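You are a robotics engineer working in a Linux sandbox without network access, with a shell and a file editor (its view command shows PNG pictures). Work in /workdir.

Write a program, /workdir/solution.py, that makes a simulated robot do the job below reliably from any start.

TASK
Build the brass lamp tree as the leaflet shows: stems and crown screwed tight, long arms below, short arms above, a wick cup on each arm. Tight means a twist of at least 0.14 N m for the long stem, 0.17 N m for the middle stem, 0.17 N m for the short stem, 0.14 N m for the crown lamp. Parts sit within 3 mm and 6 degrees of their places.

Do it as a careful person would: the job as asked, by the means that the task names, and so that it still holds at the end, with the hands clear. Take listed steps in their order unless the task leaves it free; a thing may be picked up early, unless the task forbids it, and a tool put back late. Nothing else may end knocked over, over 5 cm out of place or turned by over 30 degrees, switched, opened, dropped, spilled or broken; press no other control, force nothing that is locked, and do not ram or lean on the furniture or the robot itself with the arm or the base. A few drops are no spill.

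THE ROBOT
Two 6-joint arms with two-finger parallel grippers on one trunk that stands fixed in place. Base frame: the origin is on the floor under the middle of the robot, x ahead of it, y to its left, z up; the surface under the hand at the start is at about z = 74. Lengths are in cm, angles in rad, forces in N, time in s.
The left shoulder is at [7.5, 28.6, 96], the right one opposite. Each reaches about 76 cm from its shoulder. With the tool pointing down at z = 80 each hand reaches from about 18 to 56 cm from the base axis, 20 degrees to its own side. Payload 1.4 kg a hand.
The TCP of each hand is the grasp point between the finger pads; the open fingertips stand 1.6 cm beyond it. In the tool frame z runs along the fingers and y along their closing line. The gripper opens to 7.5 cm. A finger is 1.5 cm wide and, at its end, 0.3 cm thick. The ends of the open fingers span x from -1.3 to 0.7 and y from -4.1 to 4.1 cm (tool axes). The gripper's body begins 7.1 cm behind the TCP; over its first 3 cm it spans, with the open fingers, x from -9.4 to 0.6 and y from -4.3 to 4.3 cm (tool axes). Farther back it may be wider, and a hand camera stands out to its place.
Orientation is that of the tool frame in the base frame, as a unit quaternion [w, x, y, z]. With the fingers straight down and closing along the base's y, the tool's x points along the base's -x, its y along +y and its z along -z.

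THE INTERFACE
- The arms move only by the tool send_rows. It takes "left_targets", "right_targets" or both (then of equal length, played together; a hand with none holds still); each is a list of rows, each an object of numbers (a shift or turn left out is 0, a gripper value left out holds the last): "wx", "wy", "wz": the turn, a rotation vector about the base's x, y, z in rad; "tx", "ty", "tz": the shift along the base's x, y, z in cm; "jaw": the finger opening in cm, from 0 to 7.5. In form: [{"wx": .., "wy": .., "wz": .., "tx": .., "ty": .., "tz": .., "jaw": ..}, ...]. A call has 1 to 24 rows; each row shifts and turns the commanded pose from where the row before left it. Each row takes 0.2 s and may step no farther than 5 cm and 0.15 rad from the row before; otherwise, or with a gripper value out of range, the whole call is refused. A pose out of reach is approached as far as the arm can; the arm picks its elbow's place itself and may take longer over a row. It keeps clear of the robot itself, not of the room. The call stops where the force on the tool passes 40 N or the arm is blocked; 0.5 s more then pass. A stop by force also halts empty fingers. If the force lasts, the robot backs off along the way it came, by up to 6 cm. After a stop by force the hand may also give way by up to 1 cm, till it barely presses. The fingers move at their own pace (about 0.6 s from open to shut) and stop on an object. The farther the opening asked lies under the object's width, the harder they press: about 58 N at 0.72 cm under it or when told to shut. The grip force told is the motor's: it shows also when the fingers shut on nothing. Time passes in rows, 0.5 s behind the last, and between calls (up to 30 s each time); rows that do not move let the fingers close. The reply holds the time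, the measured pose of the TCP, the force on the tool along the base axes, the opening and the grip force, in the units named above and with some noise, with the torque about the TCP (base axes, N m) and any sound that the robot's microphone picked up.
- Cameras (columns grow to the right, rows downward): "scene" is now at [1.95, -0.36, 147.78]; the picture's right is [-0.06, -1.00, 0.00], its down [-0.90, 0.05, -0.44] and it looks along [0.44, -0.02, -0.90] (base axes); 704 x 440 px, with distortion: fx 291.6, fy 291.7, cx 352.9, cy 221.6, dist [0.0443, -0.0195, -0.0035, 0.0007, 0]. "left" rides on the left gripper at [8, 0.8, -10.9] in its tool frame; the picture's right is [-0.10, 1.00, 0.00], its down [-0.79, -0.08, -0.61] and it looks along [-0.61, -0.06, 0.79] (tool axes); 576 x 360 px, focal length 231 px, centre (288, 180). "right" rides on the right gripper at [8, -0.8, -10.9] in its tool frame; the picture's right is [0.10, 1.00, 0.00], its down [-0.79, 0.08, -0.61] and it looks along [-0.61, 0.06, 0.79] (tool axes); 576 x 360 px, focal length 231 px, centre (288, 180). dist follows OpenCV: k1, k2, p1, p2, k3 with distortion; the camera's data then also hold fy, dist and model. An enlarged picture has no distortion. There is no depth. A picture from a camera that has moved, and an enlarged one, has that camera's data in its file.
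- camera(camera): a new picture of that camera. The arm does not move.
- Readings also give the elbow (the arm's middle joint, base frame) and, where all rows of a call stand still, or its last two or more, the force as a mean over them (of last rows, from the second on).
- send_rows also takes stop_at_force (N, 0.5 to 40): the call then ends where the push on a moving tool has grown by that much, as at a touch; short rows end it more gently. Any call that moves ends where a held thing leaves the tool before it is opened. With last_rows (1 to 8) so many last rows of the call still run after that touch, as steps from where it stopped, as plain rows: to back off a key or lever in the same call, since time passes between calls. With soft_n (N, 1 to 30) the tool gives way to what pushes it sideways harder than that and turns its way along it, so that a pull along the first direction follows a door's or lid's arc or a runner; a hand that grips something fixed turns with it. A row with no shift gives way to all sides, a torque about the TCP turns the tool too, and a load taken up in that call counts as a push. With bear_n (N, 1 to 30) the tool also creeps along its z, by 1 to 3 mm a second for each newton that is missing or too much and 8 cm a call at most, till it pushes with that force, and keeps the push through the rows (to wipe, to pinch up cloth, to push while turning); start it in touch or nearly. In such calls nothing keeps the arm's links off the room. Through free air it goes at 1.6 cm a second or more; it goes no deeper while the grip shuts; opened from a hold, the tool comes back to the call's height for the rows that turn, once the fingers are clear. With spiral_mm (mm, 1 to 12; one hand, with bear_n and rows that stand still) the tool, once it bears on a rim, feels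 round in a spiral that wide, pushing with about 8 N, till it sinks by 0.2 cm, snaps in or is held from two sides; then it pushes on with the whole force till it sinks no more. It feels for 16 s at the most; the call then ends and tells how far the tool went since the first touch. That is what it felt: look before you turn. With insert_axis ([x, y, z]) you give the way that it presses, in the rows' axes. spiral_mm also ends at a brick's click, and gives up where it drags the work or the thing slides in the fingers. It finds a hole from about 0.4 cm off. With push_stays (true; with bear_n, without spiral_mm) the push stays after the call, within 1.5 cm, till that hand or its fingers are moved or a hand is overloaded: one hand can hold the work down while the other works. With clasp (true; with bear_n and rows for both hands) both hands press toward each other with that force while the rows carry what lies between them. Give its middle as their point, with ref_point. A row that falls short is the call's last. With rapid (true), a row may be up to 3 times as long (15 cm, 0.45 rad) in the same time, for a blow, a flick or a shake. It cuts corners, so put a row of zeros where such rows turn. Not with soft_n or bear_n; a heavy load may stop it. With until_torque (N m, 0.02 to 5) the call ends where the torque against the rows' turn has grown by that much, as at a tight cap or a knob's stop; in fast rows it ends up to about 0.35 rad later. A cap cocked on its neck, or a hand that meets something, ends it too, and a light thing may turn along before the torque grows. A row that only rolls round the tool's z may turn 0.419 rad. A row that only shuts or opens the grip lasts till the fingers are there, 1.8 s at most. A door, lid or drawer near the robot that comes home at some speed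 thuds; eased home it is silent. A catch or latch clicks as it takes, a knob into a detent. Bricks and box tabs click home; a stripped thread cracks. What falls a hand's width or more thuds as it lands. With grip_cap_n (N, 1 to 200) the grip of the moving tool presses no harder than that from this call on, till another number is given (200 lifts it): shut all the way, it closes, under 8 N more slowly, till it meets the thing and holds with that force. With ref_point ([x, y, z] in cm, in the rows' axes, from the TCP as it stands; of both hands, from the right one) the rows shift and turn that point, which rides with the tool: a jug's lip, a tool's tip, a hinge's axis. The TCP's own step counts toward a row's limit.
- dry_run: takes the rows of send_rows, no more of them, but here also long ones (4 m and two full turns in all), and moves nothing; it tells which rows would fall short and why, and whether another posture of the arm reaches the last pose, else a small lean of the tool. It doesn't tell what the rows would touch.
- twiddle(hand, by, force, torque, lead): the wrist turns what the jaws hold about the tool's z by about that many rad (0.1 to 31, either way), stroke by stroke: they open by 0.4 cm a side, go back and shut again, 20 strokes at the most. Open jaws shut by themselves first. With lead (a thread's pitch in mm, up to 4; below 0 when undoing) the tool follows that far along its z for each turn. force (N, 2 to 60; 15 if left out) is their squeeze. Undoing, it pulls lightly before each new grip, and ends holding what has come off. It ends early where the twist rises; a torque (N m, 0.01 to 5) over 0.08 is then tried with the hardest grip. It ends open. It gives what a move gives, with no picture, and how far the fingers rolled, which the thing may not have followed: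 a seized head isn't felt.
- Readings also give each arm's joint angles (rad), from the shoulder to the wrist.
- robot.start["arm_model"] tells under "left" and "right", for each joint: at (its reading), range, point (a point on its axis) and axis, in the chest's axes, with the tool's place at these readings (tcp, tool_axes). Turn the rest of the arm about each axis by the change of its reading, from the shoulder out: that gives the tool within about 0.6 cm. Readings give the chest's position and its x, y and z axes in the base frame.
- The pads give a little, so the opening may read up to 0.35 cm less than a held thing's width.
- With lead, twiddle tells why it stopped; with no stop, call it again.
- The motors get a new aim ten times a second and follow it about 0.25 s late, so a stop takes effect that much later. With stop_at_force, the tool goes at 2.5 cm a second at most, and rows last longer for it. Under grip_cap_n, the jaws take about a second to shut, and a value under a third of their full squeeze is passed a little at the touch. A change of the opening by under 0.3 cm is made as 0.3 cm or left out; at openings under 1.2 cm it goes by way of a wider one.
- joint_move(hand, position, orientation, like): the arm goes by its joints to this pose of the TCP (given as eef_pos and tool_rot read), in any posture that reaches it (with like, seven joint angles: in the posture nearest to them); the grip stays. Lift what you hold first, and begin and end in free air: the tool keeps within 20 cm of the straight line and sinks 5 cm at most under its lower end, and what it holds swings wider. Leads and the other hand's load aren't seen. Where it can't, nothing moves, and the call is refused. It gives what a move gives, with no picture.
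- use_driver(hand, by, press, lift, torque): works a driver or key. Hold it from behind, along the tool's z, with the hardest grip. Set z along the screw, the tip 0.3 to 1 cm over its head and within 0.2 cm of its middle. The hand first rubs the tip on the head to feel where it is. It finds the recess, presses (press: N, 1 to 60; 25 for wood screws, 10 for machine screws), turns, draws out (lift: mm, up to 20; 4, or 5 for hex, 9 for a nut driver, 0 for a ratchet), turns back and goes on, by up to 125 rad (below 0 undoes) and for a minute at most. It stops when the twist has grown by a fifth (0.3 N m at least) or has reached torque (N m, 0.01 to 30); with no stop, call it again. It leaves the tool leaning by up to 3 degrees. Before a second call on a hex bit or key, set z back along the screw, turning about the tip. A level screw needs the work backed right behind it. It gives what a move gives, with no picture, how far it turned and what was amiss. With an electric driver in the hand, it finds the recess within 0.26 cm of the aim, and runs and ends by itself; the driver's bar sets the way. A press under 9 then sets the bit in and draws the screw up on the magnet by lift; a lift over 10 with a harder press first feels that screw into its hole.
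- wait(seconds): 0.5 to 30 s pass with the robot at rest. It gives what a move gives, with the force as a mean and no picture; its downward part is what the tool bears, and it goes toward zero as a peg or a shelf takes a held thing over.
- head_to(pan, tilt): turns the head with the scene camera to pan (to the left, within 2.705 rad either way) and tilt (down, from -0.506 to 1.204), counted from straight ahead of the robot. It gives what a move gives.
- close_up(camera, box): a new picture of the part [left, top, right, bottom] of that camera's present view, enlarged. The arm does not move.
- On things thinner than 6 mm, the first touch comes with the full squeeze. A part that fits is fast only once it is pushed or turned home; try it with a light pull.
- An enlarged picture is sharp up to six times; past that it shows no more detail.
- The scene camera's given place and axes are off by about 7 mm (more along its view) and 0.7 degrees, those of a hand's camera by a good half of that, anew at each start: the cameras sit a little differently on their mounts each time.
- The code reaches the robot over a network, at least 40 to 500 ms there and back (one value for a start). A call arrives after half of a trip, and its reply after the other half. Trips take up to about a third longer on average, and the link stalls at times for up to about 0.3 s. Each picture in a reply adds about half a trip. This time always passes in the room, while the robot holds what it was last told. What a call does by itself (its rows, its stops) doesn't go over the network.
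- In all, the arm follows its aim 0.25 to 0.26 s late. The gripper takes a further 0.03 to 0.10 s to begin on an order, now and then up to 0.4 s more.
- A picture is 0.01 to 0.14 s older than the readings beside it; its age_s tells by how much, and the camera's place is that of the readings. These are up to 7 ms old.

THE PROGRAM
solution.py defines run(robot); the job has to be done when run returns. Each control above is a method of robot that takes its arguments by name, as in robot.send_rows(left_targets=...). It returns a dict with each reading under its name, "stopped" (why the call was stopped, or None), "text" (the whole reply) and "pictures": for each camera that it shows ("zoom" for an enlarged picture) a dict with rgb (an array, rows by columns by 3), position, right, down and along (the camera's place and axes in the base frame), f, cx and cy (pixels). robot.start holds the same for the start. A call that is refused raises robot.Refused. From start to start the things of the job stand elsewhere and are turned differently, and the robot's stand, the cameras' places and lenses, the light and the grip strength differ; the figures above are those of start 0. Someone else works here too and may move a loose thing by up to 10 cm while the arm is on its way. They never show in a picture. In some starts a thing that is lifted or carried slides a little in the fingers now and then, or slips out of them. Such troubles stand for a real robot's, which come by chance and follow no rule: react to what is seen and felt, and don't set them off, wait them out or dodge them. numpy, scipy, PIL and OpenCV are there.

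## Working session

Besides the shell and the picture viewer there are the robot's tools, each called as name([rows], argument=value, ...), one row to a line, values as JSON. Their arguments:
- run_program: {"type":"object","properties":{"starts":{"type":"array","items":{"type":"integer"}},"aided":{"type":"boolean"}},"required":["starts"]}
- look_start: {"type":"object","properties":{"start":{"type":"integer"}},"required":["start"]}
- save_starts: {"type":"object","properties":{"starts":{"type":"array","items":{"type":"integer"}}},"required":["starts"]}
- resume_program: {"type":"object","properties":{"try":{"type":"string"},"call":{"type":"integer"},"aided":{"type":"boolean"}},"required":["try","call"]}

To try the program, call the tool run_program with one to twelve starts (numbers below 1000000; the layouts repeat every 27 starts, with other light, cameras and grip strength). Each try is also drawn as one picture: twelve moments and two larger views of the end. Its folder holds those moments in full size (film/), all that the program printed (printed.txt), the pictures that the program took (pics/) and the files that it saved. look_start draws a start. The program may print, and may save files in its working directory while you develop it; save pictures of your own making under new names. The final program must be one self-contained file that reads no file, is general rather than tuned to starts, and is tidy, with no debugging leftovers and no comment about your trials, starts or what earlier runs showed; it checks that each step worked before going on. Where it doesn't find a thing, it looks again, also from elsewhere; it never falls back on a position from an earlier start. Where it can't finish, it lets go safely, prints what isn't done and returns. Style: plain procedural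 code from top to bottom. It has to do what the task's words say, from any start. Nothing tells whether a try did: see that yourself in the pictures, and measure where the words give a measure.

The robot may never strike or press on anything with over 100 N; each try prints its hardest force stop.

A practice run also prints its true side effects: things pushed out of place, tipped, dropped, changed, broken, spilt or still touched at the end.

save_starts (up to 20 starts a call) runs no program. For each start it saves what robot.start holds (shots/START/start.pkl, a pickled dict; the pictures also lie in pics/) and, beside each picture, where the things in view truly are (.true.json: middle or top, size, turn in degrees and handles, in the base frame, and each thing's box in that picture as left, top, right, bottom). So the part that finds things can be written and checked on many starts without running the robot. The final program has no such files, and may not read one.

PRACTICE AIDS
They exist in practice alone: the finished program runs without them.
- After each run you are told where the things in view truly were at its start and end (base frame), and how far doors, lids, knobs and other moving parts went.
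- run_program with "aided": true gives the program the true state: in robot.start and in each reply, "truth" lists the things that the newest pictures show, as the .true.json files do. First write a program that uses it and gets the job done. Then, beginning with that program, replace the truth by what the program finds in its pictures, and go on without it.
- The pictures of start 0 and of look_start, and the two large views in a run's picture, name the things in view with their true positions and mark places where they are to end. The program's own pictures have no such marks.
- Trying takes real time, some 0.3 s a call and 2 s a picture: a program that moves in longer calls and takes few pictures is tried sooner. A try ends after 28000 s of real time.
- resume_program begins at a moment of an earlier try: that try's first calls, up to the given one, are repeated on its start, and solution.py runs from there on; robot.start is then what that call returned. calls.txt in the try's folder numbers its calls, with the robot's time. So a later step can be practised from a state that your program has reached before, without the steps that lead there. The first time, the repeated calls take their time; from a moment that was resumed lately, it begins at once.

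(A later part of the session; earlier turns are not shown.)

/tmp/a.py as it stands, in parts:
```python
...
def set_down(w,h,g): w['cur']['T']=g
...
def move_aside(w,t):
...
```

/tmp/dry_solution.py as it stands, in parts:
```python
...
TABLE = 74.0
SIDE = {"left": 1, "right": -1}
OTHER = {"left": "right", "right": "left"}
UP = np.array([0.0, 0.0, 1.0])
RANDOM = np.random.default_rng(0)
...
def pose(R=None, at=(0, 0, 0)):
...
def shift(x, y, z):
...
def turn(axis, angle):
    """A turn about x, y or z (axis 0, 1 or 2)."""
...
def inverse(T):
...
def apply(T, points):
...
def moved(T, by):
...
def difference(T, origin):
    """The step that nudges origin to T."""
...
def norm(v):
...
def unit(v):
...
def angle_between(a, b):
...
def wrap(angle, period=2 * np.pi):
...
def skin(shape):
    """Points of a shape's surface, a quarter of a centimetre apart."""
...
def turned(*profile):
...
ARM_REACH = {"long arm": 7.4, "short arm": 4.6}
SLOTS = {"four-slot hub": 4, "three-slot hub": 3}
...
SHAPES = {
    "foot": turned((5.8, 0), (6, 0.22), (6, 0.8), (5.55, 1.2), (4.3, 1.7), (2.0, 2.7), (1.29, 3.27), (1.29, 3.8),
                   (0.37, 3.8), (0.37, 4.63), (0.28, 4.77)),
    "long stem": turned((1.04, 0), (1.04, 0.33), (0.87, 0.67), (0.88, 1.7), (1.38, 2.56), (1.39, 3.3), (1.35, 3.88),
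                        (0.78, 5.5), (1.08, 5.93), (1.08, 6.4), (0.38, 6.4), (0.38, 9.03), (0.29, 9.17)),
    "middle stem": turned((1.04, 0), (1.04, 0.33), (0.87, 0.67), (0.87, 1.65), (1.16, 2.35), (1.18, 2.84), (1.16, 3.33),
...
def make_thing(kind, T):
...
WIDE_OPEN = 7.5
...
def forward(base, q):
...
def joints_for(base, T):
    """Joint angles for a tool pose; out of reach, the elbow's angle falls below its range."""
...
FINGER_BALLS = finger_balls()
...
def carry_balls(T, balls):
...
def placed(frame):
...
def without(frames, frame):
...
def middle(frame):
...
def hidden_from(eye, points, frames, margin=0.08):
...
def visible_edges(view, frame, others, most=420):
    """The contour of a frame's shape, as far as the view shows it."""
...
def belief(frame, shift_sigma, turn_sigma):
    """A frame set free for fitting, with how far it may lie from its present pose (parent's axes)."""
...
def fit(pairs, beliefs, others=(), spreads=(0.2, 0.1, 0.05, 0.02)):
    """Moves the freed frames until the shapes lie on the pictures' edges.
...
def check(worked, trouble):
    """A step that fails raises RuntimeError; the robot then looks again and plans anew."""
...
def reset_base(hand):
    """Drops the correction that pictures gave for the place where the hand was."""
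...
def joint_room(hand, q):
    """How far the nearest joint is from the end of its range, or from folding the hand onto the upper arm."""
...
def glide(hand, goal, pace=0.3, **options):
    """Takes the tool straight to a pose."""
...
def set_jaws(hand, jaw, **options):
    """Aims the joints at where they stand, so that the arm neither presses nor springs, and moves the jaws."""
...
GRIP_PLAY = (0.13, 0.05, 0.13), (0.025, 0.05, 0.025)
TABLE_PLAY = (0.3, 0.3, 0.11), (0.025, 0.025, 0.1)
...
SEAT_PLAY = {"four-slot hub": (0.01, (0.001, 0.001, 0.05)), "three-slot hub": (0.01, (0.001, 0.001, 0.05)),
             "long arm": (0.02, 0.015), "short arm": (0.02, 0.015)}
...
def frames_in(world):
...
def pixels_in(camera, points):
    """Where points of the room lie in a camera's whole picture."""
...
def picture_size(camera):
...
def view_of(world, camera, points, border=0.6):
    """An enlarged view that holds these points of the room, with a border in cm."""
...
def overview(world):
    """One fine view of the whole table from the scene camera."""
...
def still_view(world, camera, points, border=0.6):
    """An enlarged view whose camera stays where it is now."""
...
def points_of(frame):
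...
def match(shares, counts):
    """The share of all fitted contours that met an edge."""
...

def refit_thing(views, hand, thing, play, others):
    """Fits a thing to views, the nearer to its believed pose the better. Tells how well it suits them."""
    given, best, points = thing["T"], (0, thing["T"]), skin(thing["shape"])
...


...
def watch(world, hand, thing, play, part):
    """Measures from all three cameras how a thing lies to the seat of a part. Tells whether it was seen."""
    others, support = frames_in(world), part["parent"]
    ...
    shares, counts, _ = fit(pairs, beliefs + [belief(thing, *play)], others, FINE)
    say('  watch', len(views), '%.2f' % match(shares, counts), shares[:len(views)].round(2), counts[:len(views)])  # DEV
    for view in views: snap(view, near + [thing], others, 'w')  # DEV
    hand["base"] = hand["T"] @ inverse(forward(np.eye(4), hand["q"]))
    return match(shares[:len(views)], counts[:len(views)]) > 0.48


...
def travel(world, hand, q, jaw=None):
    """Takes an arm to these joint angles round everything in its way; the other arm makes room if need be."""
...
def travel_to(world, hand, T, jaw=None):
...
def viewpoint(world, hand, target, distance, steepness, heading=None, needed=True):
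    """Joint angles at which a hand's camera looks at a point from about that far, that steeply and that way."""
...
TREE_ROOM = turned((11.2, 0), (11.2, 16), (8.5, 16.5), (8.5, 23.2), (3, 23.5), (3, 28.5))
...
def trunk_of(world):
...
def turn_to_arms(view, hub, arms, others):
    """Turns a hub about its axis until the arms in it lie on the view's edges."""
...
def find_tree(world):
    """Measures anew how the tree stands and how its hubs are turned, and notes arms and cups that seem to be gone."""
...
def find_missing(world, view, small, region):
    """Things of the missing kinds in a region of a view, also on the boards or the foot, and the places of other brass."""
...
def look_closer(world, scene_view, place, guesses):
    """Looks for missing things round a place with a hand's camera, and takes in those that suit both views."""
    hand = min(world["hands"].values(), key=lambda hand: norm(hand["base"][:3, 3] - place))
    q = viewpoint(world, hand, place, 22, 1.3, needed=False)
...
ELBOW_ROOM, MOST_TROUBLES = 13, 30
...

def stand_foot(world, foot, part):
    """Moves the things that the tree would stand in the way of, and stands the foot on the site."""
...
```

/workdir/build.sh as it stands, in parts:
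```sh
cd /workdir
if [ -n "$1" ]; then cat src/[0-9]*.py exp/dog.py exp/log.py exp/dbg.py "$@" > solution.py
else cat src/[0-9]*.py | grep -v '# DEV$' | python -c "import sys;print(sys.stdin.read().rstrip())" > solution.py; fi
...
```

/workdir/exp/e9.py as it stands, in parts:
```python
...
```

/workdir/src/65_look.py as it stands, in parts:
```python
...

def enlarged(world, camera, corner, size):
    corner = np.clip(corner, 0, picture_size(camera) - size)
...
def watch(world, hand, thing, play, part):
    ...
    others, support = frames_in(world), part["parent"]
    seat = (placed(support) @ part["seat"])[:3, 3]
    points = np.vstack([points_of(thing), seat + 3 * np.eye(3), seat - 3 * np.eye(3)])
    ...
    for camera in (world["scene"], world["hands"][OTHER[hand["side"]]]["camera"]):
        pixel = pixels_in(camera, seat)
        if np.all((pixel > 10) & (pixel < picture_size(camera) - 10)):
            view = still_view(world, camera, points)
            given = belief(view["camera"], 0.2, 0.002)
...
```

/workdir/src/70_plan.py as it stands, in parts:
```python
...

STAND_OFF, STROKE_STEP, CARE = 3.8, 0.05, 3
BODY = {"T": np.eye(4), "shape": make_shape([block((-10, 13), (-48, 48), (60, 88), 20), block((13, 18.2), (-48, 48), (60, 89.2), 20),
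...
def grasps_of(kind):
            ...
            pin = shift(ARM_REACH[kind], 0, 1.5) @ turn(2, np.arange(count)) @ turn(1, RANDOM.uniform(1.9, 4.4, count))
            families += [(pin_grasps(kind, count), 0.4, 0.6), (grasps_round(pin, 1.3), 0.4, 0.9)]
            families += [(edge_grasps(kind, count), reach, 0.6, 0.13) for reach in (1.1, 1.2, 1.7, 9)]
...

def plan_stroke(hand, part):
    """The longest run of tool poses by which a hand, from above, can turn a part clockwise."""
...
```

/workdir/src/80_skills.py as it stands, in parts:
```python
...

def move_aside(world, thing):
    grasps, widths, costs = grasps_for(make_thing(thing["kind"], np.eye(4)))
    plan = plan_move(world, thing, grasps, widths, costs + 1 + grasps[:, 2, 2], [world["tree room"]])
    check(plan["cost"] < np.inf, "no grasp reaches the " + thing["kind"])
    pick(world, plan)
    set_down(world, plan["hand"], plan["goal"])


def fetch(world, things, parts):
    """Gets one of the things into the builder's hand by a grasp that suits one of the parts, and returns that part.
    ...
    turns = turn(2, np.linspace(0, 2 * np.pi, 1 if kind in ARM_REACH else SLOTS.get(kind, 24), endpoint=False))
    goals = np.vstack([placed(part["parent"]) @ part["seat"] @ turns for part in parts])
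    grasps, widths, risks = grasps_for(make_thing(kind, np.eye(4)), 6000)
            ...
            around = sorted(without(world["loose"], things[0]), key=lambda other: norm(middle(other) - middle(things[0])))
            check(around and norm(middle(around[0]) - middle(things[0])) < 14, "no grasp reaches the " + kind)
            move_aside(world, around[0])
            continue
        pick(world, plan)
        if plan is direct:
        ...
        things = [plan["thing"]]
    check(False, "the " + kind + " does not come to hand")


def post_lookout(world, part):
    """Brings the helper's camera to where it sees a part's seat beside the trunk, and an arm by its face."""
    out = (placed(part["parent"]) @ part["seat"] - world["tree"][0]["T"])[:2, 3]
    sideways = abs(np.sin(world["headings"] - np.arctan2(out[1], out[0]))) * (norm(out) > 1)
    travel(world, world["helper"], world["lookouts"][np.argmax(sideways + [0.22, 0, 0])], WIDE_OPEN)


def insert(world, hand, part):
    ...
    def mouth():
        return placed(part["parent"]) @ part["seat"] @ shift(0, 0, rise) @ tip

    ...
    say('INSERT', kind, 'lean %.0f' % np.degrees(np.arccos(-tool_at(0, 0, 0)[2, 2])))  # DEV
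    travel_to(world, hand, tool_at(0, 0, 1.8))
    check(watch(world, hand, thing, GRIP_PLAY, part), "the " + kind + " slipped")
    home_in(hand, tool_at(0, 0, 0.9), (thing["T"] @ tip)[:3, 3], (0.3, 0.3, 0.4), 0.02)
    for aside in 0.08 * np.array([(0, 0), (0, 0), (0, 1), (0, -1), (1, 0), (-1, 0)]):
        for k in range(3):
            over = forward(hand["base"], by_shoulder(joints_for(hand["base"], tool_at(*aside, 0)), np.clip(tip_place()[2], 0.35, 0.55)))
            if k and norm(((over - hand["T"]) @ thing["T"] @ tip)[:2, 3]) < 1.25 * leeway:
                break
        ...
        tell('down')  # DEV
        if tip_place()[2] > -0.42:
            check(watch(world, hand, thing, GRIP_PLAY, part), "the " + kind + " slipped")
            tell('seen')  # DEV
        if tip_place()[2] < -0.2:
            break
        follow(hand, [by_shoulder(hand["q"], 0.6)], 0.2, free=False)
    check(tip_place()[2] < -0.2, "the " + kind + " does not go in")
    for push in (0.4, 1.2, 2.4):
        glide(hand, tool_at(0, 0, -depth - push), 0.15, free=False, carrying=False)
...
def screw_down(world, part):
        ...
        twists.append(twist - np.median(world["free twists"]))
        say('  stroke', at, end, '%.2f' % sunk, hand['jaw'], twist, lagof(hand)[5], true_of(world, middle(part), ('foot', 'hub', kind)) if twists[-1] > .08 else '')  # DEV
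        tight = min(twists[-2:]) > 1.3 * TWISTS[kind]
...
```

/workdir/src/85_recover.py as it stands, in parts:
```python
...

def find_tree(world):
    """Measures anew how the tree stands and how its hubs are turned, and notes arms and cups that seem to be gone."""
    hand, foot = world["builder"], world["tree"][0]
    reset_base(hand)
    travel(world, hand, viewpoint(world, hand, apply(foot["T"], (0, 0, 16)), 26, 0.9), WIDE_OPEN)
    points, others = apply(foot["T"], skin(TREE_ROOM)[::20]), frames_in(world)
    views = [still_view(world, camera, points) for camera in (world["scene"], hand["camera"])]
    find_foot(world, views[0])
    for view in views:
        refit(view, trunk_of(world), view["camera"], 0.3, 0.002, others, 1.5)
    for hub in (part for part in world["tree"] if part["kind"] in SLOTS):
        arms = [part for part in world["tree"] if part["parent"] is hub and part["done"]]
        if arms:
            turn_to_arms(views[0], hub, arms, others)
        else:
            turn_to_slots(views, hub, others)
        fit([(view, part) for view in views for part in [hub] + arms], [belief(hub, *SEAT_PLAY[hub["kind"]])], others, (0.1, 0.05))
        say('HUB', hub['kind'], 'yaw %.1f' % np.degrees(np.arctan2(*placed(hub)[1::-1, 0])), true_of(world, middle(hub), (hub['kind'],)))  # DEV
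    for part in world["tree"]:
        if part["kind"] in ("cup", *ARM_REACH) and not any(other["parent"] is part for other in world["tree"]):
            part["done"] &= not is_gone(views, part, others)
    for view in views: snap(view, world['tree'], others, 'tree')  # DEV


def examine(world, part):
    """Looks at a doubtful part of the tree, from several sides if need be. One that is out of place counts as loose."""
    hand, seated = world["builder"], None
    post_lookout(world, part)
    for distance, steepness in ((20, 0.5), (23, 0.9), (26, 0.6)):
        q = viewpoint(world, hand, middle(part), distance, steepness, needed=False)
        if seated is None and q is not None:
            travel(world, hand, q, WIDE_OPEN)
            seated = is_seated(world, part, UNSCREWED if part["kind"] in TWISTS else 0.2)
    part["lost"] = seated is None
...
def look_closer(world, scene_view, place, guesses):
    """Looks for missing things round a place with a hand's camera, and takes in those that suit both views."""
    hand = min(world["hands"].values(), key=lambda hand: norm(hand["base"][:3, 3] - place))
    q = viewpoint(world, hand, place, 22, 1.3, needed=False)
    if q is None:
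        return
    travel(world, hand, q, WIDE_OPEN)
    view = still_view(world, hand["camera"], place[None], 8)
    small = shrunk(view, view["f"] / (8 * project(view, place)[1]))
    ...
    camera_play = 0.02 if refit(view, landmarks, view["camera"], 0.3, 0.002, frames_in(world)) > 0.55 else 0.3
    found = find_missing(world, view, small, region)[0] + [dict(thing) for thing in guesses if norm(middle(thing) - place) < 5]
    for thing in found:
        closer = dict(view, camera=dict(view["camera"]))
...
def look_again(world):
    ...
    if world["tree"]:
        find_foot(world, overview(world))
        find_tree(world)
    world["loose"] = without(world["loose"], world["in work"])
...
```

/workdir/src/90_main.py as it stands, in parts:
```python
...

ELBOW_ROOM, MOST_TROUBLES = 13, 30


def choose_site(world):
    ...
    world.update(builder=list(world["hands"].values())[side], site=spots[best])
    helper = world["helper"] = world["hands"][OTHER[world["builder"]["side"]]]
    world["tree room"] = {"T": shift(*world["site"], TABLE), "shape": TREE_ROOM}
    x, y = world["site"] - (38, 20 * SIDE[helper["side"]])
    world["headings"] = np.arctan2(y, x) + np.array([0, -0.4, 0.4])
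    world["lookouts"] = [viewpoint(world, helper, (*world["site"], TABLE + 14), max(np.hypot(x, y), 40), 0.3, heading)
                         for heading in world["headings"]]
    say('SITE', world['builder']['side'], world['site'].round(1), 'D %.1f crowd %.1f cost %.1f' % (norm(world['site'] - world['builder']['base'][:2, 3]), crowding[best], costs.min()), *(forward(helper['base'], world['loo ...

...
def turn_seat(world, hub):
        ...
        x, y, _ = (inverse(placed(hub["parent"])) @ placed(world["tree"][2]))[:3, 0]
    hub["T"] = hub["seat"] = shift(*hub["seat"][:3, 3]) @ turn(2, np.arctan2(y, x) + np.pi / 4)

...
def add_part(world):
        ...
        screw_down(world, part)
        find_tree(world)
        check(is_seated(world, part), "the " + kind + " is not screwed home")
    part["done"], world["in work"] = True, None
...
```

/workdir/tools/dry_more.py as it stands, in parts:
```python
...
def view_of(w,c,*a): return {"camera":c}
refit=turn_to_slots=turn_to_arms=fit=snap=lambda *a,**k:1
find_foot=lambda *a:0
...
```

```bash
cd /workdir && cp -r src /tmp/src_030 && grep -h -A1 "  down" runs/030*/log.txt >/dev/null; python - <<'E'
import glob,re
out=[]
for f in glob.glob('/workdir/runs/030*/log.txt')+glob.glob('/workdir/runs/029*/log.txt'):
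    L=[l for l in open(f) if re.search(r'INSERT|  (over|down|seen|pushed) ',l)]
    z=lambda l:float(re.search(r'\] +\w+ \[(.*?)\]',l)[1].split()[2])
    for i,l in enumerate(L[:-2]):
        if 'INSERT' in l: k=l.split('INSERT ')[1].split(' lean')[0].split()[-1]
        if ' down ' in l and ' seen ' in L[i+1] and z(L[i+1])<-1.2: out.append((z(L[i+1]),z(l),k,z(L[i+2]) if 'pushed' in L[i+2] else None))
print(sorted(out,key=lambda o:o[0]))
E
python - <<'E'
import sys;sys.path.insert(0,'tools');from ed import *
fn('viewpoint','''def viewpoints(world, hand, target, distance, steepness):
    """Joint angles at which a hand's camera looks at a point from about that far and that steeply, the best first.

    The arm had best leave the scene camera's sight of the point free.
    """
    count = 6000
    farther, steeper, rolls = RANDOM.normal(0, (0.15, 0.25, 1.1), (count, 3)).T
    cameras = (shift(*target) @ turn(2, RANDOM.uniform(0, 2 * np.pi, count)) @ turn(0, -np.pi / 2 - steepness - steeper)
               @ shift(0, 0, -distance * (1 + abs(farther))) @ turn(2, rolls) @ turn(0, -0.25))
    q = joints_for(hand["base"], cameras @ inverse(hand["camera"]["T"]))
    costs = np.where((joint_room(hand, q) > 0.1) & (abs(q[:, 4]) < 1.15), abs(farther) + abs(steeper), np.inf)
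    q, costs = q[np.argsort(costs)[:200]], np.sort(costs)[:200]
    balls, sight = body_balls(hand, q, WIDE_OPEN), unit(world["scene"]["T"][:3, 3] - target)
    costs += 0.06 * np.maximum(9 + balls[..., 3] - norm(np.cross(balls[..., :3] - target, sight)), 0).max(1)
    costs[gaps(balls, obstacles(world), 4) < 3] = np.inf
    return q[np.argsort(costs)[:np.isfinite(costs).sum()]]


def take_places(world, q, jaw, point):
    """Brings the builder to these joint angles, and the helper to where it sees a point of the tree past the builder.

    A point beside the trunk is best seen across the arm that it belongs to.
    """
    builder, helper, axis = world["builder"], world["helper"], world["tree"][0]["T"][:2, 3]
    travel(world, builder, q, jaw)
    distance = max(norm(axis - (38, 16 * SIDE[helper["side"]])), 38)
    lookouts = np.vstack([helper["q"], viewpoints(world, helper, np.r_[axis, TABLE + 14], distance, 0.3)[:100]])
    eyes = forward(helper["base"], lookouts) @ helper["camera"]["T"]
    sights, around = unit(point - eyes[:, :3, 3]), RANDOM.normal(point + UP, 0.9, (80, 3))
    costs = 2 * np.mean([hidden_from(eye, around, world["tree"] + [builder]) for eye in eyes[:, :3, 3]], 1)
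    hid = costs / 2  # DEV
    costs += 0.6 * (sights[:, :2] @ unit(point[:2] - axis)) ** 2 * (norm(point[:2] - axis) > 1)
    costs += 0.02 * np.maximum(12 - SIDE[helper["side"]] * eyes[:, 1, 3], 0) + 0.5 * abs(sights[:, 2] + 0.3)
    costs += np.interp(abs(lookouts - helper["q"]).max(1), (0, 0.01, 3), (0, 0.25, 0.4))
    costs += 9 * (angle_between(sights, eyes[:, :3, 2] - 0.25 * eyes[:, :3, 1]) > 0.33)
    costs += 9 * (gaps(body_balls(helper, lookouts, WIDE_OPEN), [builder], 8, floor=0) < 7)
    say('  lookout', np.argmin(costs), len(costs), '%.2f hid %.2f' % (costs.min(), hid[np.argmin(costs)]), eyes[np.argmin(costs), :3, 3].round(0))  # DEV
    travel(world, helper, lookouts[np.argmin(costs)], WIDE_OPEN)
    travel(world, builder, q, jaw)
''')
fn('post_lookout','''def seat_of(part):
    return placed(part["parent"]) @ part["seat"]
''')
sub('''    goals = np.vstack([placed(part["parent"]) @ part["seat"] @ turns for part in parts])''','''    goals = np.vstack([seat_of(part) @ turns for part in parts])''')
sub('''        return placed(part["parent"]) @ part["seat"] @ shift(0, 0, rise) @ tip''','''        return seat_of(part) @ shift(0, 0, rise) @ tip''')
sub('''    seat = (placed(support) @ part["seat"])[:3, 3]''','''    seat = seat_of(part)[:3, 3]''')
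sub('''    travel_to(world, hand, tool_at(0, 0, 1.8))
''','''    take_places(world, joints_for(hand["base"], tool_at(0, 0, 1.8)), None, seat_of(part)[:3, 3])
''')
sub('''    post_lookout(world, part)
    insert(''','''    insert(''')
sub('''    post_lookout(world, part)
    travel_to(world, hand, moved(plan_stroke(hand, part)[0], 2.8 * UP), wide)
''','''    take_places(world, joints_for(hand["base"], moved(plan_stroke(hand, part)[0], 2.8 * UP)), wide, seat_of(part)[:3, 3])
''')
sub('''    helper = world["helper"] = world["hands"][OTHER[world["builder"]["side"]]]''','''    world["helper"] = world["hands"][OTHER[world["builder"]["side"]]]''')
sub('''    x, y = world["site"] - (38, 20 * SIDE[helper["side"]])
    world["headings"] = np.arctan2(y, x) + np.array([0, -0.4, 0.4])
    world["lookouts"] = [viewpoint(world, helper, (*world["site"], TABLE + 14), max(np.hypot(x, y), 40), 0.3, heading)
                         for heading in world["headings"]]
''','')
sub(''', *(forward(helper['base'], world['lookouts']) @ helper['camera']['T'])[:, :3, 3].round(0))''',')')
sub('''    post_lookout(world, part)
    for distance, steepness in ((20, 0.5), (23, 0.9), (26, 0.6)):
        q = viewpoint(world, hand, middle(part), distance, steepness, needed=False)
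        if seated is None and q is not None:
            travel(world, hand, q, WIDE_OPEN)
''','''    for distance, steepness in ((20, 0.5), (23, 0.9), (26, 0.6)):
        places = viewpoints(world, hand, middle(part), distance, steepness)
        if seated is None and len(places):
            take_places(world, places[0], WIDE_OPEN, seat_of(part)[:3, 3])
''')
sub('''    q = viewpoint(world, hand, place, 22, 1.3, needed=False)
    if q is None:
        return
    travel(world, hand, q, WIDE_OPEN)
''','''    places = viewpoints(world, hand, place, 22, 1.3)
    if not len(places):
        return
    travel(world, hand, places[0], WIDE_OPEN)
''')
sub('''    found = find_missing(world, view, small, region)[0] + [dict(thing) for thing in guesses if norm(middle(thing) - place) < 5]
''','''    found = find_missing(world, view, small, region)[0] + [thing for thing in guesses if norm(middle(thing) - place) < 5]
    guesses[:] = [thing for thing in guesses if norm(middle(thing) - place) >= 5]
''')
sub('''    """Looks for missing things round a place with a hand's camera, and takes in those that suit both views."""''',
'''    """Looks for missing things round a place with a hand's camera, and settles the guesses there: all must suit both views."""''')
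fn('turn_to_arms','''def turn_to_arms(views, hub, arms, others):
    """Turns a hub about its axis until the arms in it lie on the views' edges."""
    given = hub["T"]
    best, period = (0.4, given), 2 * np.pi / (len(arms) if len(arms) == SLOTS[hub["kind"]] else 1)
    for angle in sorted(wrap(np.arange(0, period, 0.08), period), key=abs):
        hub["T"] = given @ turn(2, angle)
        pairs = [(view, arm) for view in views for arm in arms]
        shares, counts, _ = fit(pairs, [belief(hub, *SEAT_PLAY[hub["kind"]])], others, (0.25, 0.1))
        best = max(best, (match(shares, counts), hub["T"]), key=lambda b: b[0])
        if best[0] > 0.7:
            break
    say('  arms %.2f' % best[0], '%.2f' % difference(best[1], given)[5], shares.round(1), counts)  # DEV
    hub["T"] = best[1]
    check(best[0] > 0.4 or len(arms) == 1, "the arms of the tree can't be made out")
''')
fn('find_tree','''def find_tree(world):
    """Measures anew how the tree stands and how its hubs are turned. Returns the views that show it."""
    hand, foot = world["builder"], world["tree"][0]
    centre = apply(foot["T"], (0, 0, 16))
    reset_base(hand)
    for q in viewpoints(world, hand, centre, 26, 0.9)[:1]:
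        take_places(world, q, WIDE_OPEN, centre)
    points, others = apply(foot["T"], skin(TREE_ROOM)[::20]), frames_in(world)
    views = [still_view(world, camera, points) for camera in (world["scene"], hand["camera"], world["helper"]["camera"])
             if in_sight(camera, centre)]
    find_foot(world, views[0])
    views = [view for view in views if refit(view, trunk_of(world), view["camera"], 0.3, 0.002, others, 1.5) > 0.45]
    check(views, "the tree can't be made out")
    for hub in (part for part in world["tree"] if part["kind"] in SLOTS):
        arms = [part for part in world["tree"] if part["parent"] is hub and part["done"]]
        if arms:
            turn_to_arms(views, hub, arms, others)
        else:
            turn_to_slots(views, hub, others)
        fit([(view, part) for view in views for part in [hub] + arms], [belief(hub, *SEAT_PLAY[hub["kind"]])], others, (0.1, 0.05))
        say('HUB', hub['kind'], len(views), 'yaw %.1f' % np.degrees(np.arctan2(*placed(hub)[1::-1, 0])))  # DEV
    for view in views: snap(view, world['tree'], others, 'tree')  # DEV
    return views


def look_over_tree(world):
    """Notes the arms and cups that seem to have left their places."""
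    views = find_tree(world)
    for part in world["tree"]:
        if part["kind"] in ("cup", *ARM_REACH) and not any(other["parent"] is part for other in world["tree"]):
            part["done"] &= not is_gone(views, part, frames_in(world))
''')
sub('''        find_foot(world, overview(world))
        find_tree(world)''','''        find_foot(world, overview(world))
        look_over_tree(world)''')
sub('''    find_tree(world)
    check(not due_parts''','''    look_over_tree(world)
    check(not due_parts''')
sub('''        pixel = pixels_in(camera, seat)
        if np.all((pixel > 10) & (pixel < picture_size(camera) - 10)):
''','''        if in_sight(camera, seat):
''')
sub('''def enlarged(''','''def in_sight(camera, point):
    pixel = pixels_in(camera, point)
    return np.all((pixel > 10) & (pixel < picture_size(camera) - 10))


def enlarged(''')
sub(''', true_of(world, middle(part), ('foot', 'hub', kind)) if twists[-1] > .08 else '')''',')')
sub('np.arctan2(y, x) + np.pi / 4)','np.arctan2(y, x) + np.pi / 4 + HUB_DRAG)')
sub('ELBOW_ROOM, MOST_TROUBLES = 13, 30','ELBOW_ROOM, MOST_TROUBLES = 13, 30\nHUB_DRAG = 0.12  # how far a hub turns along while the stem above it is tightened')
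sub('STAND_OFF, STROKE_STEP, CARE = 3.8, 0.05, 3','STAND_OFF, STROKE_STEP, CARE = 3.8, 0.05, 5')
sub('(grasps_round(pin, 1.3), 0.4, 0.9)','(grasps_round(pin, 1.1), 0.4, 0.6)')
E
cat tools/dry_more.py; cat tools/smoke.py; cat tools/ed.py | head -30
```

```text
[(-4.4, -2.4, 'arm', -19.9), (-3.7, -4.2, 'hub', -28.0), (-3.6, -4.2, 'arm', -17.8), (-3.2, -3.9, 'hub', -27.9), (-3.2, -4.0, 'arm', -18.1), (-3.1, -4.2, 'stem', -4.2), (-2.6, -3.3, 'arm', -19.0), (-2.6, -3.0, 'hub', -28.1), (-2.6, -2.9, 'arm', -18.0), (-2.4, -3.5, 'arm', -17.6), (-2.0, -3.0, 'arm', -12.1), (-1.9, -2.4, 'arm', None), (-1.7, -2.7, 'stem', None), (-1.7, -2.4, 'stem', None), (-1.7, -2.8, 'stem', None), (-1.7, -3.4, 'cup', None), (-1.6, -2.0, 'stem', None), (-1.6, -2.7, 'stem', None), (-1.6, -2.3, 'stem', None), (-1.6, -2.5, 'arm', None), (-1.6, -2.0, 'arm', None), (-1.6, -1.9, 'stem', None), (-1.5, -2.2, 'stem', None), (-1.5, -1.8, 'stem', None), (-1.4, -1.1, 'stem', None), (-1.3, -2.0, 'stem', None), (-1.3, -1.7, 'stem', None), (-1.3, -2.0, 'stem', None), (-1.3, -2.3, 'stem', None)]
def true_of(*a): return ''
_sr=R.send_rows
def send_rows(s,**k):
    out=_sr(s,**k)
    for h in SIDE: out[h+'_wrist_torque']=[0,0,.1+.3*(STATE.get('strokes',0)>22)]
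    if k.get('rapid'): STATE['strokes']=STATE.get('strokes',0)+1
    return out
R.send_rows=send_rows
_sd=screw_down
def screw_down(w,p):
    STATE['strokes']=0;r.width=5.6 if p['kind']=='crown' else 2.16;STATE['h']=.5;_sd(w,p);STATE['h']=0;w['tree'][0]['T']=w['tree'][0]['T']@turn(2,-RANDOM.uniform(0,1))
for k in WEIGHTS: WEIGHTS[k]=0
FRICTION_BY_LEVER*=0;USUAL_BIAS*=0
def watch(w,h,t,play,part):
    if t is part: part['T']=part['seat']@shift(0,0,STATE.get('h',0))
    return True
def view_of(w,c,*a): return {"camera":c}
refit=turn_to_slots=turn_to_arms=fit=snap=lambda *a,**k:1
find_foot=lambda *a:0
is_gone=lambda *a:False
survey=lambda w:0
def look_again(w): raise KeyError('dry')
_sighting=sighting
def sighting(w,h):
    eye=placed(h['camera']);n=sum(np.all(abs(pixels_in(h['camera'],middle(f))-[288,180])<[286,178]) and norm(middle(f)-eye[:3,3])<50 for f in w['boards']+w['loose']);_say('SIGHT',n)
    return _sighting(w,h) if n>=3 else None
# crash test: recovery code on recorded (mismatched) pictures. usage: smoke.py run tNNN
s=open('/workdir/tools/dry.py').read();exec(open('/workdir/tools/off.py').read());exec(s[s.index('class R:'):s.index('def first_survey')])
name,t=sys.argv[1:3];r=R();w=restore(r,rundir(name)+'/'+t+'.pkl');w['tree room']['shape']=TREE_ROOM
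for h in SIDE: r.q[h]=w['hands'][h]['q']-w['hands'][h]['offset'];r.T[h]=w['hands'][h]['aim'];r.jaw[h]=w['hands'][h]['jaw']
todo=[int(l.split()[0]) for l in open(rundir(name)+'/calls.txt') if l.split()[-1]=='close_up' and int(l.split()[0])>STATE['n']]
def close_up(**k): return dict(pictures=dict(zoom=pic(name,todo.pop(0))))
r.close_up=close_up;r.width=.5;save=snap=lambda *a:0;MOST_TROUBLES=3;_run(r)
import glob
def sub(a,b,count=1):
    hits=[p for p in sorted(glob.glob('/workdir/src/*.py')) if a in open(p).read()]
    assert len(hits)==1 and (count!=1 or open(hits[0]).read().count(a)==1),(hits,a)
    s=open(hits[0]).read();open(hits[0],'w').write(s.replace(a,b))
def fn(name,text):
    "replace the top-level function of that name by text"
    import re
    hits=[p for p in sorted(glob.glob('/workdir/src/*.py')) if '\ndef %s('%name in open(p).read()];assert len(hits)==1,(name,hits)
    s=open(hits[0]).read();i=s.index('\ndef %s('%name)+1;m=re.search(r'\n\n\n(?=\S|$)',s[i:]);j=i+m.end()
    open(hits[0],'w').write(s[:i]+(text.strip('\n')+'\n\n\n' if text else '')+s[j:])
```

```bash
cd /workdir && python - <<'E'
import sys;sys.path.insert(0,'tools');from ed import *
# insertion
sub('''        if tip_place()[2] > -0.42:
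            check(watch(world, hand, thing, GRIP_PLAY, part), "the " + kind + " slipped")
            tell('seen')  # DEV
        if tip_place()[2] < -0.2:
            break
        follow(hand, [by_shoulder(hand["q"], 0.6)], 0.2, free=False)
    check(tip_place()[2] < -0.2, "the " + kind + " does not go in")
''','''        if tip_place()[2] > -0.42:
            watch(world, hand, thing, GRIP_PLAY, part)
            tell('seen')  # DEV
        if tip_place()[2] < -0.23:
            break
        follow(hand, [by_shoulder(hand["q"], 0.6)], 0.2, free=False)
    check(tip_place()[2] < -0.23, "the " + kind + " does not go in")
''')
sub('''    check(watch(world, hand, thing, GRIP_PLAY, part), "the " + kind + " slipped")
    tell('seen')  # DEV
    check(norm(tip_place()[:2]) < 0.35 and tip_place()[2] < -0.5 * depth, "the " + kind + " is not in its place")
''','''    watch(world, hand, thing, GRIP_PLAY, part)
    tell('seen')  # DEV
    if norm(tip_place()[:2]) > 0.45 or tip_place()[2] > -min(0.5 * depth, 0.6):
        glide(hand, moved(hand["T"], (depth + 1.5) * UP), free=False)
        raise RuntimeError("the " + kind + " is not in its place")
''')
sub('''check(watch(world, hand, thing, GRIP_PLAY, part), "the " + kind + " slipped")''','''check(watch(world, hand, thing, GRIP_PLAY, part), "the " + kind + " or its seat has moved")''',0)
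sub('''    check(False, "the " + kind + " does not come to hand")''','''    raise RuntimeError("the " + kind + " does not come to hand")''')
# looking
fn('look_at','''def is_hidden(views, frame, others):
    return sum(len(visible_edges(view, frame, others)[0]) for view in views) < 35


def look_at(world, hand, thing):
    """Whether the hand's camera shows a thing about where it is believed to be; notes just where."""
    views, others, held = [view_of(world, hand["camera"], points_of(thing), 1.0)], frames_in(world), thing is hand["held"]
    return held and is_hidden(views, thing, others) or refit_thing(views, hand, thing, GRIP_PLAY if held else TABLE_PLAY, others) > 0.46
''')
sub('''    """Measures from all three cameras how a thing lies to the seat of a part. Tells whether it was seen."""''',
'''    """Measures from all three cameras how a thing lies to the seat of a part. Tells whether both were seen."""''')
sub('''    refit_thing(views, hand, thing, play, others)
    pairs''','''    hidden = thing is hand["held"] and is_hidden(views, thing, others)
    if not hidden:
        refit_thing(views, hand, thing, play, others)
    pairs''')
sub('''    say('  watch', len(views), '%.2f' % match(shares, counts), shares''','''    say('  watch', len(views), '%.2f' % match(shares[len(views):], counts[len(views):]), shares''')
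sub('''    return match(shares[:len(views)], counts[:len(views)]) > 0.48
''','''    k = len(views)
    return (hidden or match(shares[:k], counts[:k]) > 0.48) and (counts[k:].sum() < 60 or match(shares[k:], counts[k:]) > 0.45)
''')
# picking and sweeping
fn('pick','''def come_to(world, hand, thing, grasp, jaw):
    """Brings the fingers to a loose thing, led by the hand's camera."""
    reset_base(hand)
    world["in work"] = thing
    travel_to(world, hand, backed_off(thing["T"] @ grasp, STAND_OFF), jaw)
    check(look_at(world, hand, thing), "the " + thing["kind"] + " is not where it was")
    home_in(hand, backed_off(thing["T"] @ grasp, 2.4), within=(0.25, 0.25, 0.6), turned_within=0.03)
    check(look_at(world, hand, thing), "the " + thing["kind"] + " is not before the fingers")
    home_in(hand, backed_off(thing["T"] @ grasp, 1.2), (0, 0, 1), (0.3, 0.3, 0.5), 0.03)
    glide(hand, backed_off(thing["T"] @ grasp, 0.1))
    home_in(hand, thing["T"] @ grasp, (0, 0, 1), (0.15, 0.15, 0.13), 0.02, 4)


def pick(world, plan):
    """Grips a loose thing as planned and lifts it."""
    hand, thing, grasp, name = plan["hand"], plan["thing"], plan["grasp"], "the " + plan["thing"]["kind"]
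    say('PICK', name, hand['side'], middle(thing).round(1), 'up %.2f w %.2f lean %.0f cost %.2f' % (thing['T'][2, 2], plan['width'], np.degrees(np.arccos(-(thing['T'] @ grasp)[2, 2])), plan['cost']))  # DEV
    come_to(world, hand, thing, grasp, roomy_opening(world, hand, thing["T"] @ grasp, plan["width"]))
    set_jaws(hand, 0, grip_cap_n=FULL_GRIP)
    say('  jaw', hand['jaw'])  # DEV
    check(max(0.25, plan["width"] - 1) < hand["jaw"] < plan["width"] + 0.3, "the fingers missed " + name)
    world["loose"] = without(world["loose"], thing)
    miss = difference(inverse(thing["T"] @ grasp) @ hand["T"], np.eye(4))
    thing.update(T=inverse(grasp @ shift(miss[0], 0, miss[2]) @ turn(1, miss[4])), parent=hand)
    hand["held"] = thing
    above = moved(hand["T"], 3.5 * UP)
    glide(hand, above)
    home_in(hand, above, within=(2, 2, 1), turned_within=0.1)
    check(look_at(world, hand, thing), name + " slipped")


def sweep(world, thing):
    """Sweeps a thing that no grasp reaches out of its corner with the fingertips."""
    hand = nearest_hand(world, middle(thing))
    start, way = plan_sweep(world, hand, thing)
    say('SWEEP', thing['kind'], middle(thing).round(1), way.round(1), 'lean %.0f' % np.degrees(np.arccos(-start[2, 2])))  # DEV
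    come_to(world, hand, thing, inverse(thing["T"]) @ start, opening_for(0))
    glide(hand, moved(hand["T"], -0.2 * UP), 0.1, free=False)
    glide(hand, moved(hand["T"], way - 0.1 * UP), 0.1, free=False)
    glide(hand, moved(hand["T"], STAND_OFF * UP), free=False)
    thing["T"] = moved(thing["T"], way)
''')
sub('''def plan_stroke(''','''def nearest_hand(world, point):
    return min(world["hands"].values(), key=lambda hand: norm(hand["base"][:3, 3] - point))


def plan_sweep(world, hand, thing):
    """A tool pose with the fingertips behind a thing, and the shift that sweeps it to a freer or nearer place."""
    count, frames, points = 20000, obstacles(world, thing), points_of(thing)
    toward = unit((hand["base"][:3, 3] - middle(thing)) * (1, 1, 0))
    ways = turn(2, RANDOM.normal(0, 1.2, count))[:, :3, :3] @ toward
    tips = RANDOM.choice(points, count) - ways * RANDOM.uniform(0.8, 2.2, (count, 1))
    T = pose(at=tips) @ turn(2, RANDOM.uniform(0, 2 * np.pi, count)) @ turn(1, RANDOM.uniform(2, 4.3, count)) @ shift(0, 0, -1.5)
    lowest = apply(T, FINGER_BALLS[:4, :3])[..., 2].min(1, keepdims=True)
    T = moved(T, (max(points[:, 2].min() - 0.1, TABLE) + 0.2 - lowest) * UP)
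    costs = 0.4 * abs(np.cross(tips - middle(thing), ways)[:, 2]) + 0.5 * abs(np.sum(T[:, :3, 1] * ways, 1)) - ways @ toward
    costs = work_costs(hand, T, np.zeros(count), frames + [thing], costs, 3000)
    T, ways, costs = (column[np.isfinite(costs)] for column in (T, ways, costs))
    check(len(T), "no finger reaches the " + thing["kind"])
    for length in (2, 4.5, 7):
        room = gaps(carry_balls(pose(at=length * ways) @ thing["T"], skin_balls(thing["shape"])), frames, 2, floor=0)
        costs = work_costs(hand, moved(T, length * ways), np.zeros(len(T)), frames, np.where(room > -0.25, costs - 0.3 * room, np.inf), 3000)
    check(costs.min() < np.inf, "the " + thing["kind"] + " can't be swept free")
    return T[np.argmin(costs)], length * ways[np.argmin(costs)]


def plan_stroke(''')
sub('''    hand = min(world["hands"].values(), key=lambda hand: norm(hand["base"][:3, 3] - place))''','''    hand = nearest_hand(world, place)''')
fn('move_aside','''def move_aside(world, thing):
    """Sets a thing down where the builder can take it beside the finished tree. Tells whether a hand could."""
    grasps, widths, costs = grasps_for(make_thing(thing["kind"], np.eye(4)))
    plan = plan_move(world, thing, grasps, widths, (1 + CARE) * costs + 1 + grasps[:, 2, 2], [world["tree room"]])
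    if plan["cost"] < np.inf:
        pick(world, plan)
        set_down(world, plan["hand"], plan["goal"])
    return plan["cost"] < np.inf
''')
sub('''            check(around and norm(middle(around[0]) - middle(things[0])) < 14, "no grasp reaches the " + kind)
            move_aside(world, around[0])
            continue
''','''            if any(move_aside(world, other) for other in around if norm(middle(other) - middle(things[0])) < 12):
                continue
            things[0]["troubles"] += 1
            sweep(world, things[0])
            break
''')
fn('stand_foot','''def is_in_the_way(world, thing):
    """Whether a thing lies too near the site, or could hardly be taken once the tree stands there."""
    return (norm(middle(thing)[:2] - world["site"]) < ELBOW_ROOM
            or all(len(ways_to_take(world, world[role], thing, 0, [world["tree room"]])[0]) < 8 for role in ("builder", "helper")))


def stand_foot(world, foot, part):
    """Clears the site as far as the hands can, and stands the foot on it."""
    things = [thing for thing in without(world["loose"], foot) if is_in_the_way(world, thing)]
    things.sort(key=lambda thing: norm(middle(thing)[:2] - world["site"]))
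    for _ in range(2):
        things = [thing for thing in things if is_in_the_way(world, thing) and not move_aside(world, thing)]
    check(all(norm(points_of(thing)[:, :2] - world["site"]).min() > 6.5 for thing in things), "the site can't be cleared")
    goals = shift(*world["site"], TABLE) @ turn(2, np.arange(24) * np.pi / 12)
    plan = cheapest(plan_carry(world, hand, foot, goals) for hand in world["hands"].values())
    if plan["cost"] == np.inf and move_aside(world, foot):
        plan = plan_carry(world, world["builder"], foot, goals)
    check(plan["cost"] < np.inf, "no grasp takes the foot to its site")
    pick(world, plan)
    set_down(world, plan["hand"], plan["goal"])
    part["T"] = shift(*foot["T"][:2, 3], TABLE)
    world.update(loose=without(world["loose"], foot), tree=[part])
''')
E
sed -i "/if 'lookout' in world/d" exp/dbg.py
cat > /tmp/b.py <<'E'
exec(open('/workdir/tools/off.py').read())
w=load('030_start55','t1462');h=w['builder']
for kind,rest in (('long arm',1),('short arm',2),('cup',0),('cup',1),('middle stem',0)):
  for D in (66,69,72,74,76):
    res=[]
    for k in range(3):
        R=turn(2,RANDOM.uniform(0,6.3))@rests_of(kind)[rest];sh=SHAPES[kind]
        t=make_thing(kind,shift(6+D*np.cos(.3),-30-D*np.sin(.3),TABLE)@moved(R,-np.r_[apply(R,sh['middle'])[:2],apply(R,skin(sh))[:,2].min()]));w['loose']=[t];t0=time.time()
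        n=len(ways_to_take(w,h,t,0)[0])
        try: T,way=plan_sweep(w,h,t);res.append((n,way[:2].round(0).tolist(),round(np.degrees(np.arccos(-T[2,2])))))
        except RuntimeError as e: res.append((n,str(e)[:9]))
    print(kind,rest,D,res,'%.1f'%(time.time()-t0))
E
python /tmp/b.py; bash build.sh exp/e9.py; cat tools/dryall.sh
```

```text
long arm 1 66 [(73, [-5.0, -5.0], 50), (0, [-7.0, -0.0], 53), (0, [-7.0, -1.0], 45)] 0.1
long arm 1 69 [(32, [-5.0, -5.0], 51), (0, [-6.0, -3.0], 54), (0, 'the long ')] 0.1
long arm 1 72 [(0, 'the long '), (0, 'the long '), (0, [-3.0, -6.0], 51)] 0.1
long arm 1 74 [(0, 'the long '), (0, 'no finger'), (0, 'the long ')] 0.0
long arm 1 76 [(0, 'no finger'), (0, 'no finger'), (0, 'no finger')] 0.0
short arm 2 66 [(0, [0.0, 7.0], 50), (0, [-6.0, -3.0], 51), (59, [0.0, 7.0], 46)] 0.1
short arm 2 69 [(49, [1.0, 7.0], 52), (0, [3.0, 6.0], 52), (0, 'the short')] 0.1
short arm 2 72 [(0, 'no finger'), (0, 'the short'), (0, 'the short')] 0.0
short arm 2 74 [(0, 'no finger'), (0, 'no finger'), (0, 'no finger')] 0.0
short arm 2 76 [(0, 'no finger'), (0, 'no finger'), (0, 'no finger')] 0.0
cup 0 66 [(20, [-0.0, 7.0], 50), (94, [-2.0, -7.0], 48), (21, [-3.0, -6.0], 50)] 0.1
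cup 0 69 [(31, 'the cup c'), (18, 'the cup c'), (32, 'the cup c')] 0.1
cup 0 72 [(8, 'no finger'), (3, 'no finger'), (6, 'the cup c')] 0.2
cup 0 74 [(0, 'no finger'), (0, 'no finger'), (0, 'no finger')] 0.2
cup 0 76 [(0, 'no finger'), (0, 'no finger'), (0, 'no finger')] 0.2
cup 1 66 [(16, [6.0, 4.0], 51), (29, [-1.0, -7.0], 48), (22, [-1.0, 7.0], 49)] 0.1
cup 1 69 [(46, 'the cup c'), (39, 'the cup c'), (16, [-3.0, -6.0], 49)] 0.1
cup 1 72 [(0, 'the cup c'), (0, 'the cup c'), (0, 'no finger')] 0.2
cup 1 74 [(4, 'no finger'), (0, 'no finger'), (0, 'no finger')] 0.2
cup 1 76 [(0, 'no finger'), (0, 'no finger'), (0, 'no finger')] 0.2
middle stem 0 66 [(69, [-4.0, -6.0], 50), (97, [-2.0, -7.0], 49), (35, [1.0, -7.0], 51)] 0.1
middle stem 0 69 [(7, [2.0, 7.0], 50), (32, [-1.0, 7.0], 51), (21, [-2.0, -7.0], 50)] 0.1
middle stem 0 72 [(0, 'the middl'), (47, 'the middl'), (0, 'no finger')] 0.2
middle stem 0 74 [(0, 'the middl'), (0, 'no finger'), (0, 'no finger')] 0.2
middle stem 0 76 [(0, 'no finger'), (0, 'no finger'), (0, 'no finger')] 0.2
cd /workdir
(timeout 550 python tools/dry.py $(seq 0 2 25) > /tmp/d0.txt 2>&1 & timeout 550 python tools/dry.py $(seq 1 2 25) > /tmp/d1.txt 2>&1; wait)
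cat /tmp/d0.txt /tmp/d1.txt | awk '/=== layout/{n=$3;p=0;e="";t=""} /SIGHT/{if($NF<4)t=t" s"$NF} /SITE/{s=$0;sub(/.*SITE /,"",s);sub(/cost.*/,"",s)} /PICK/{p++; if($NF>2.2)t=t" "$5 substr($6,1,1) "=" $NF} /TROUBLE/{e=$0} /Error/{if(e=="")e=$0} /NOPATH/{t=t" np"$NF} /cpu/{print n,s,"picks",p,$2,$4,t,e}' | sort -n
```

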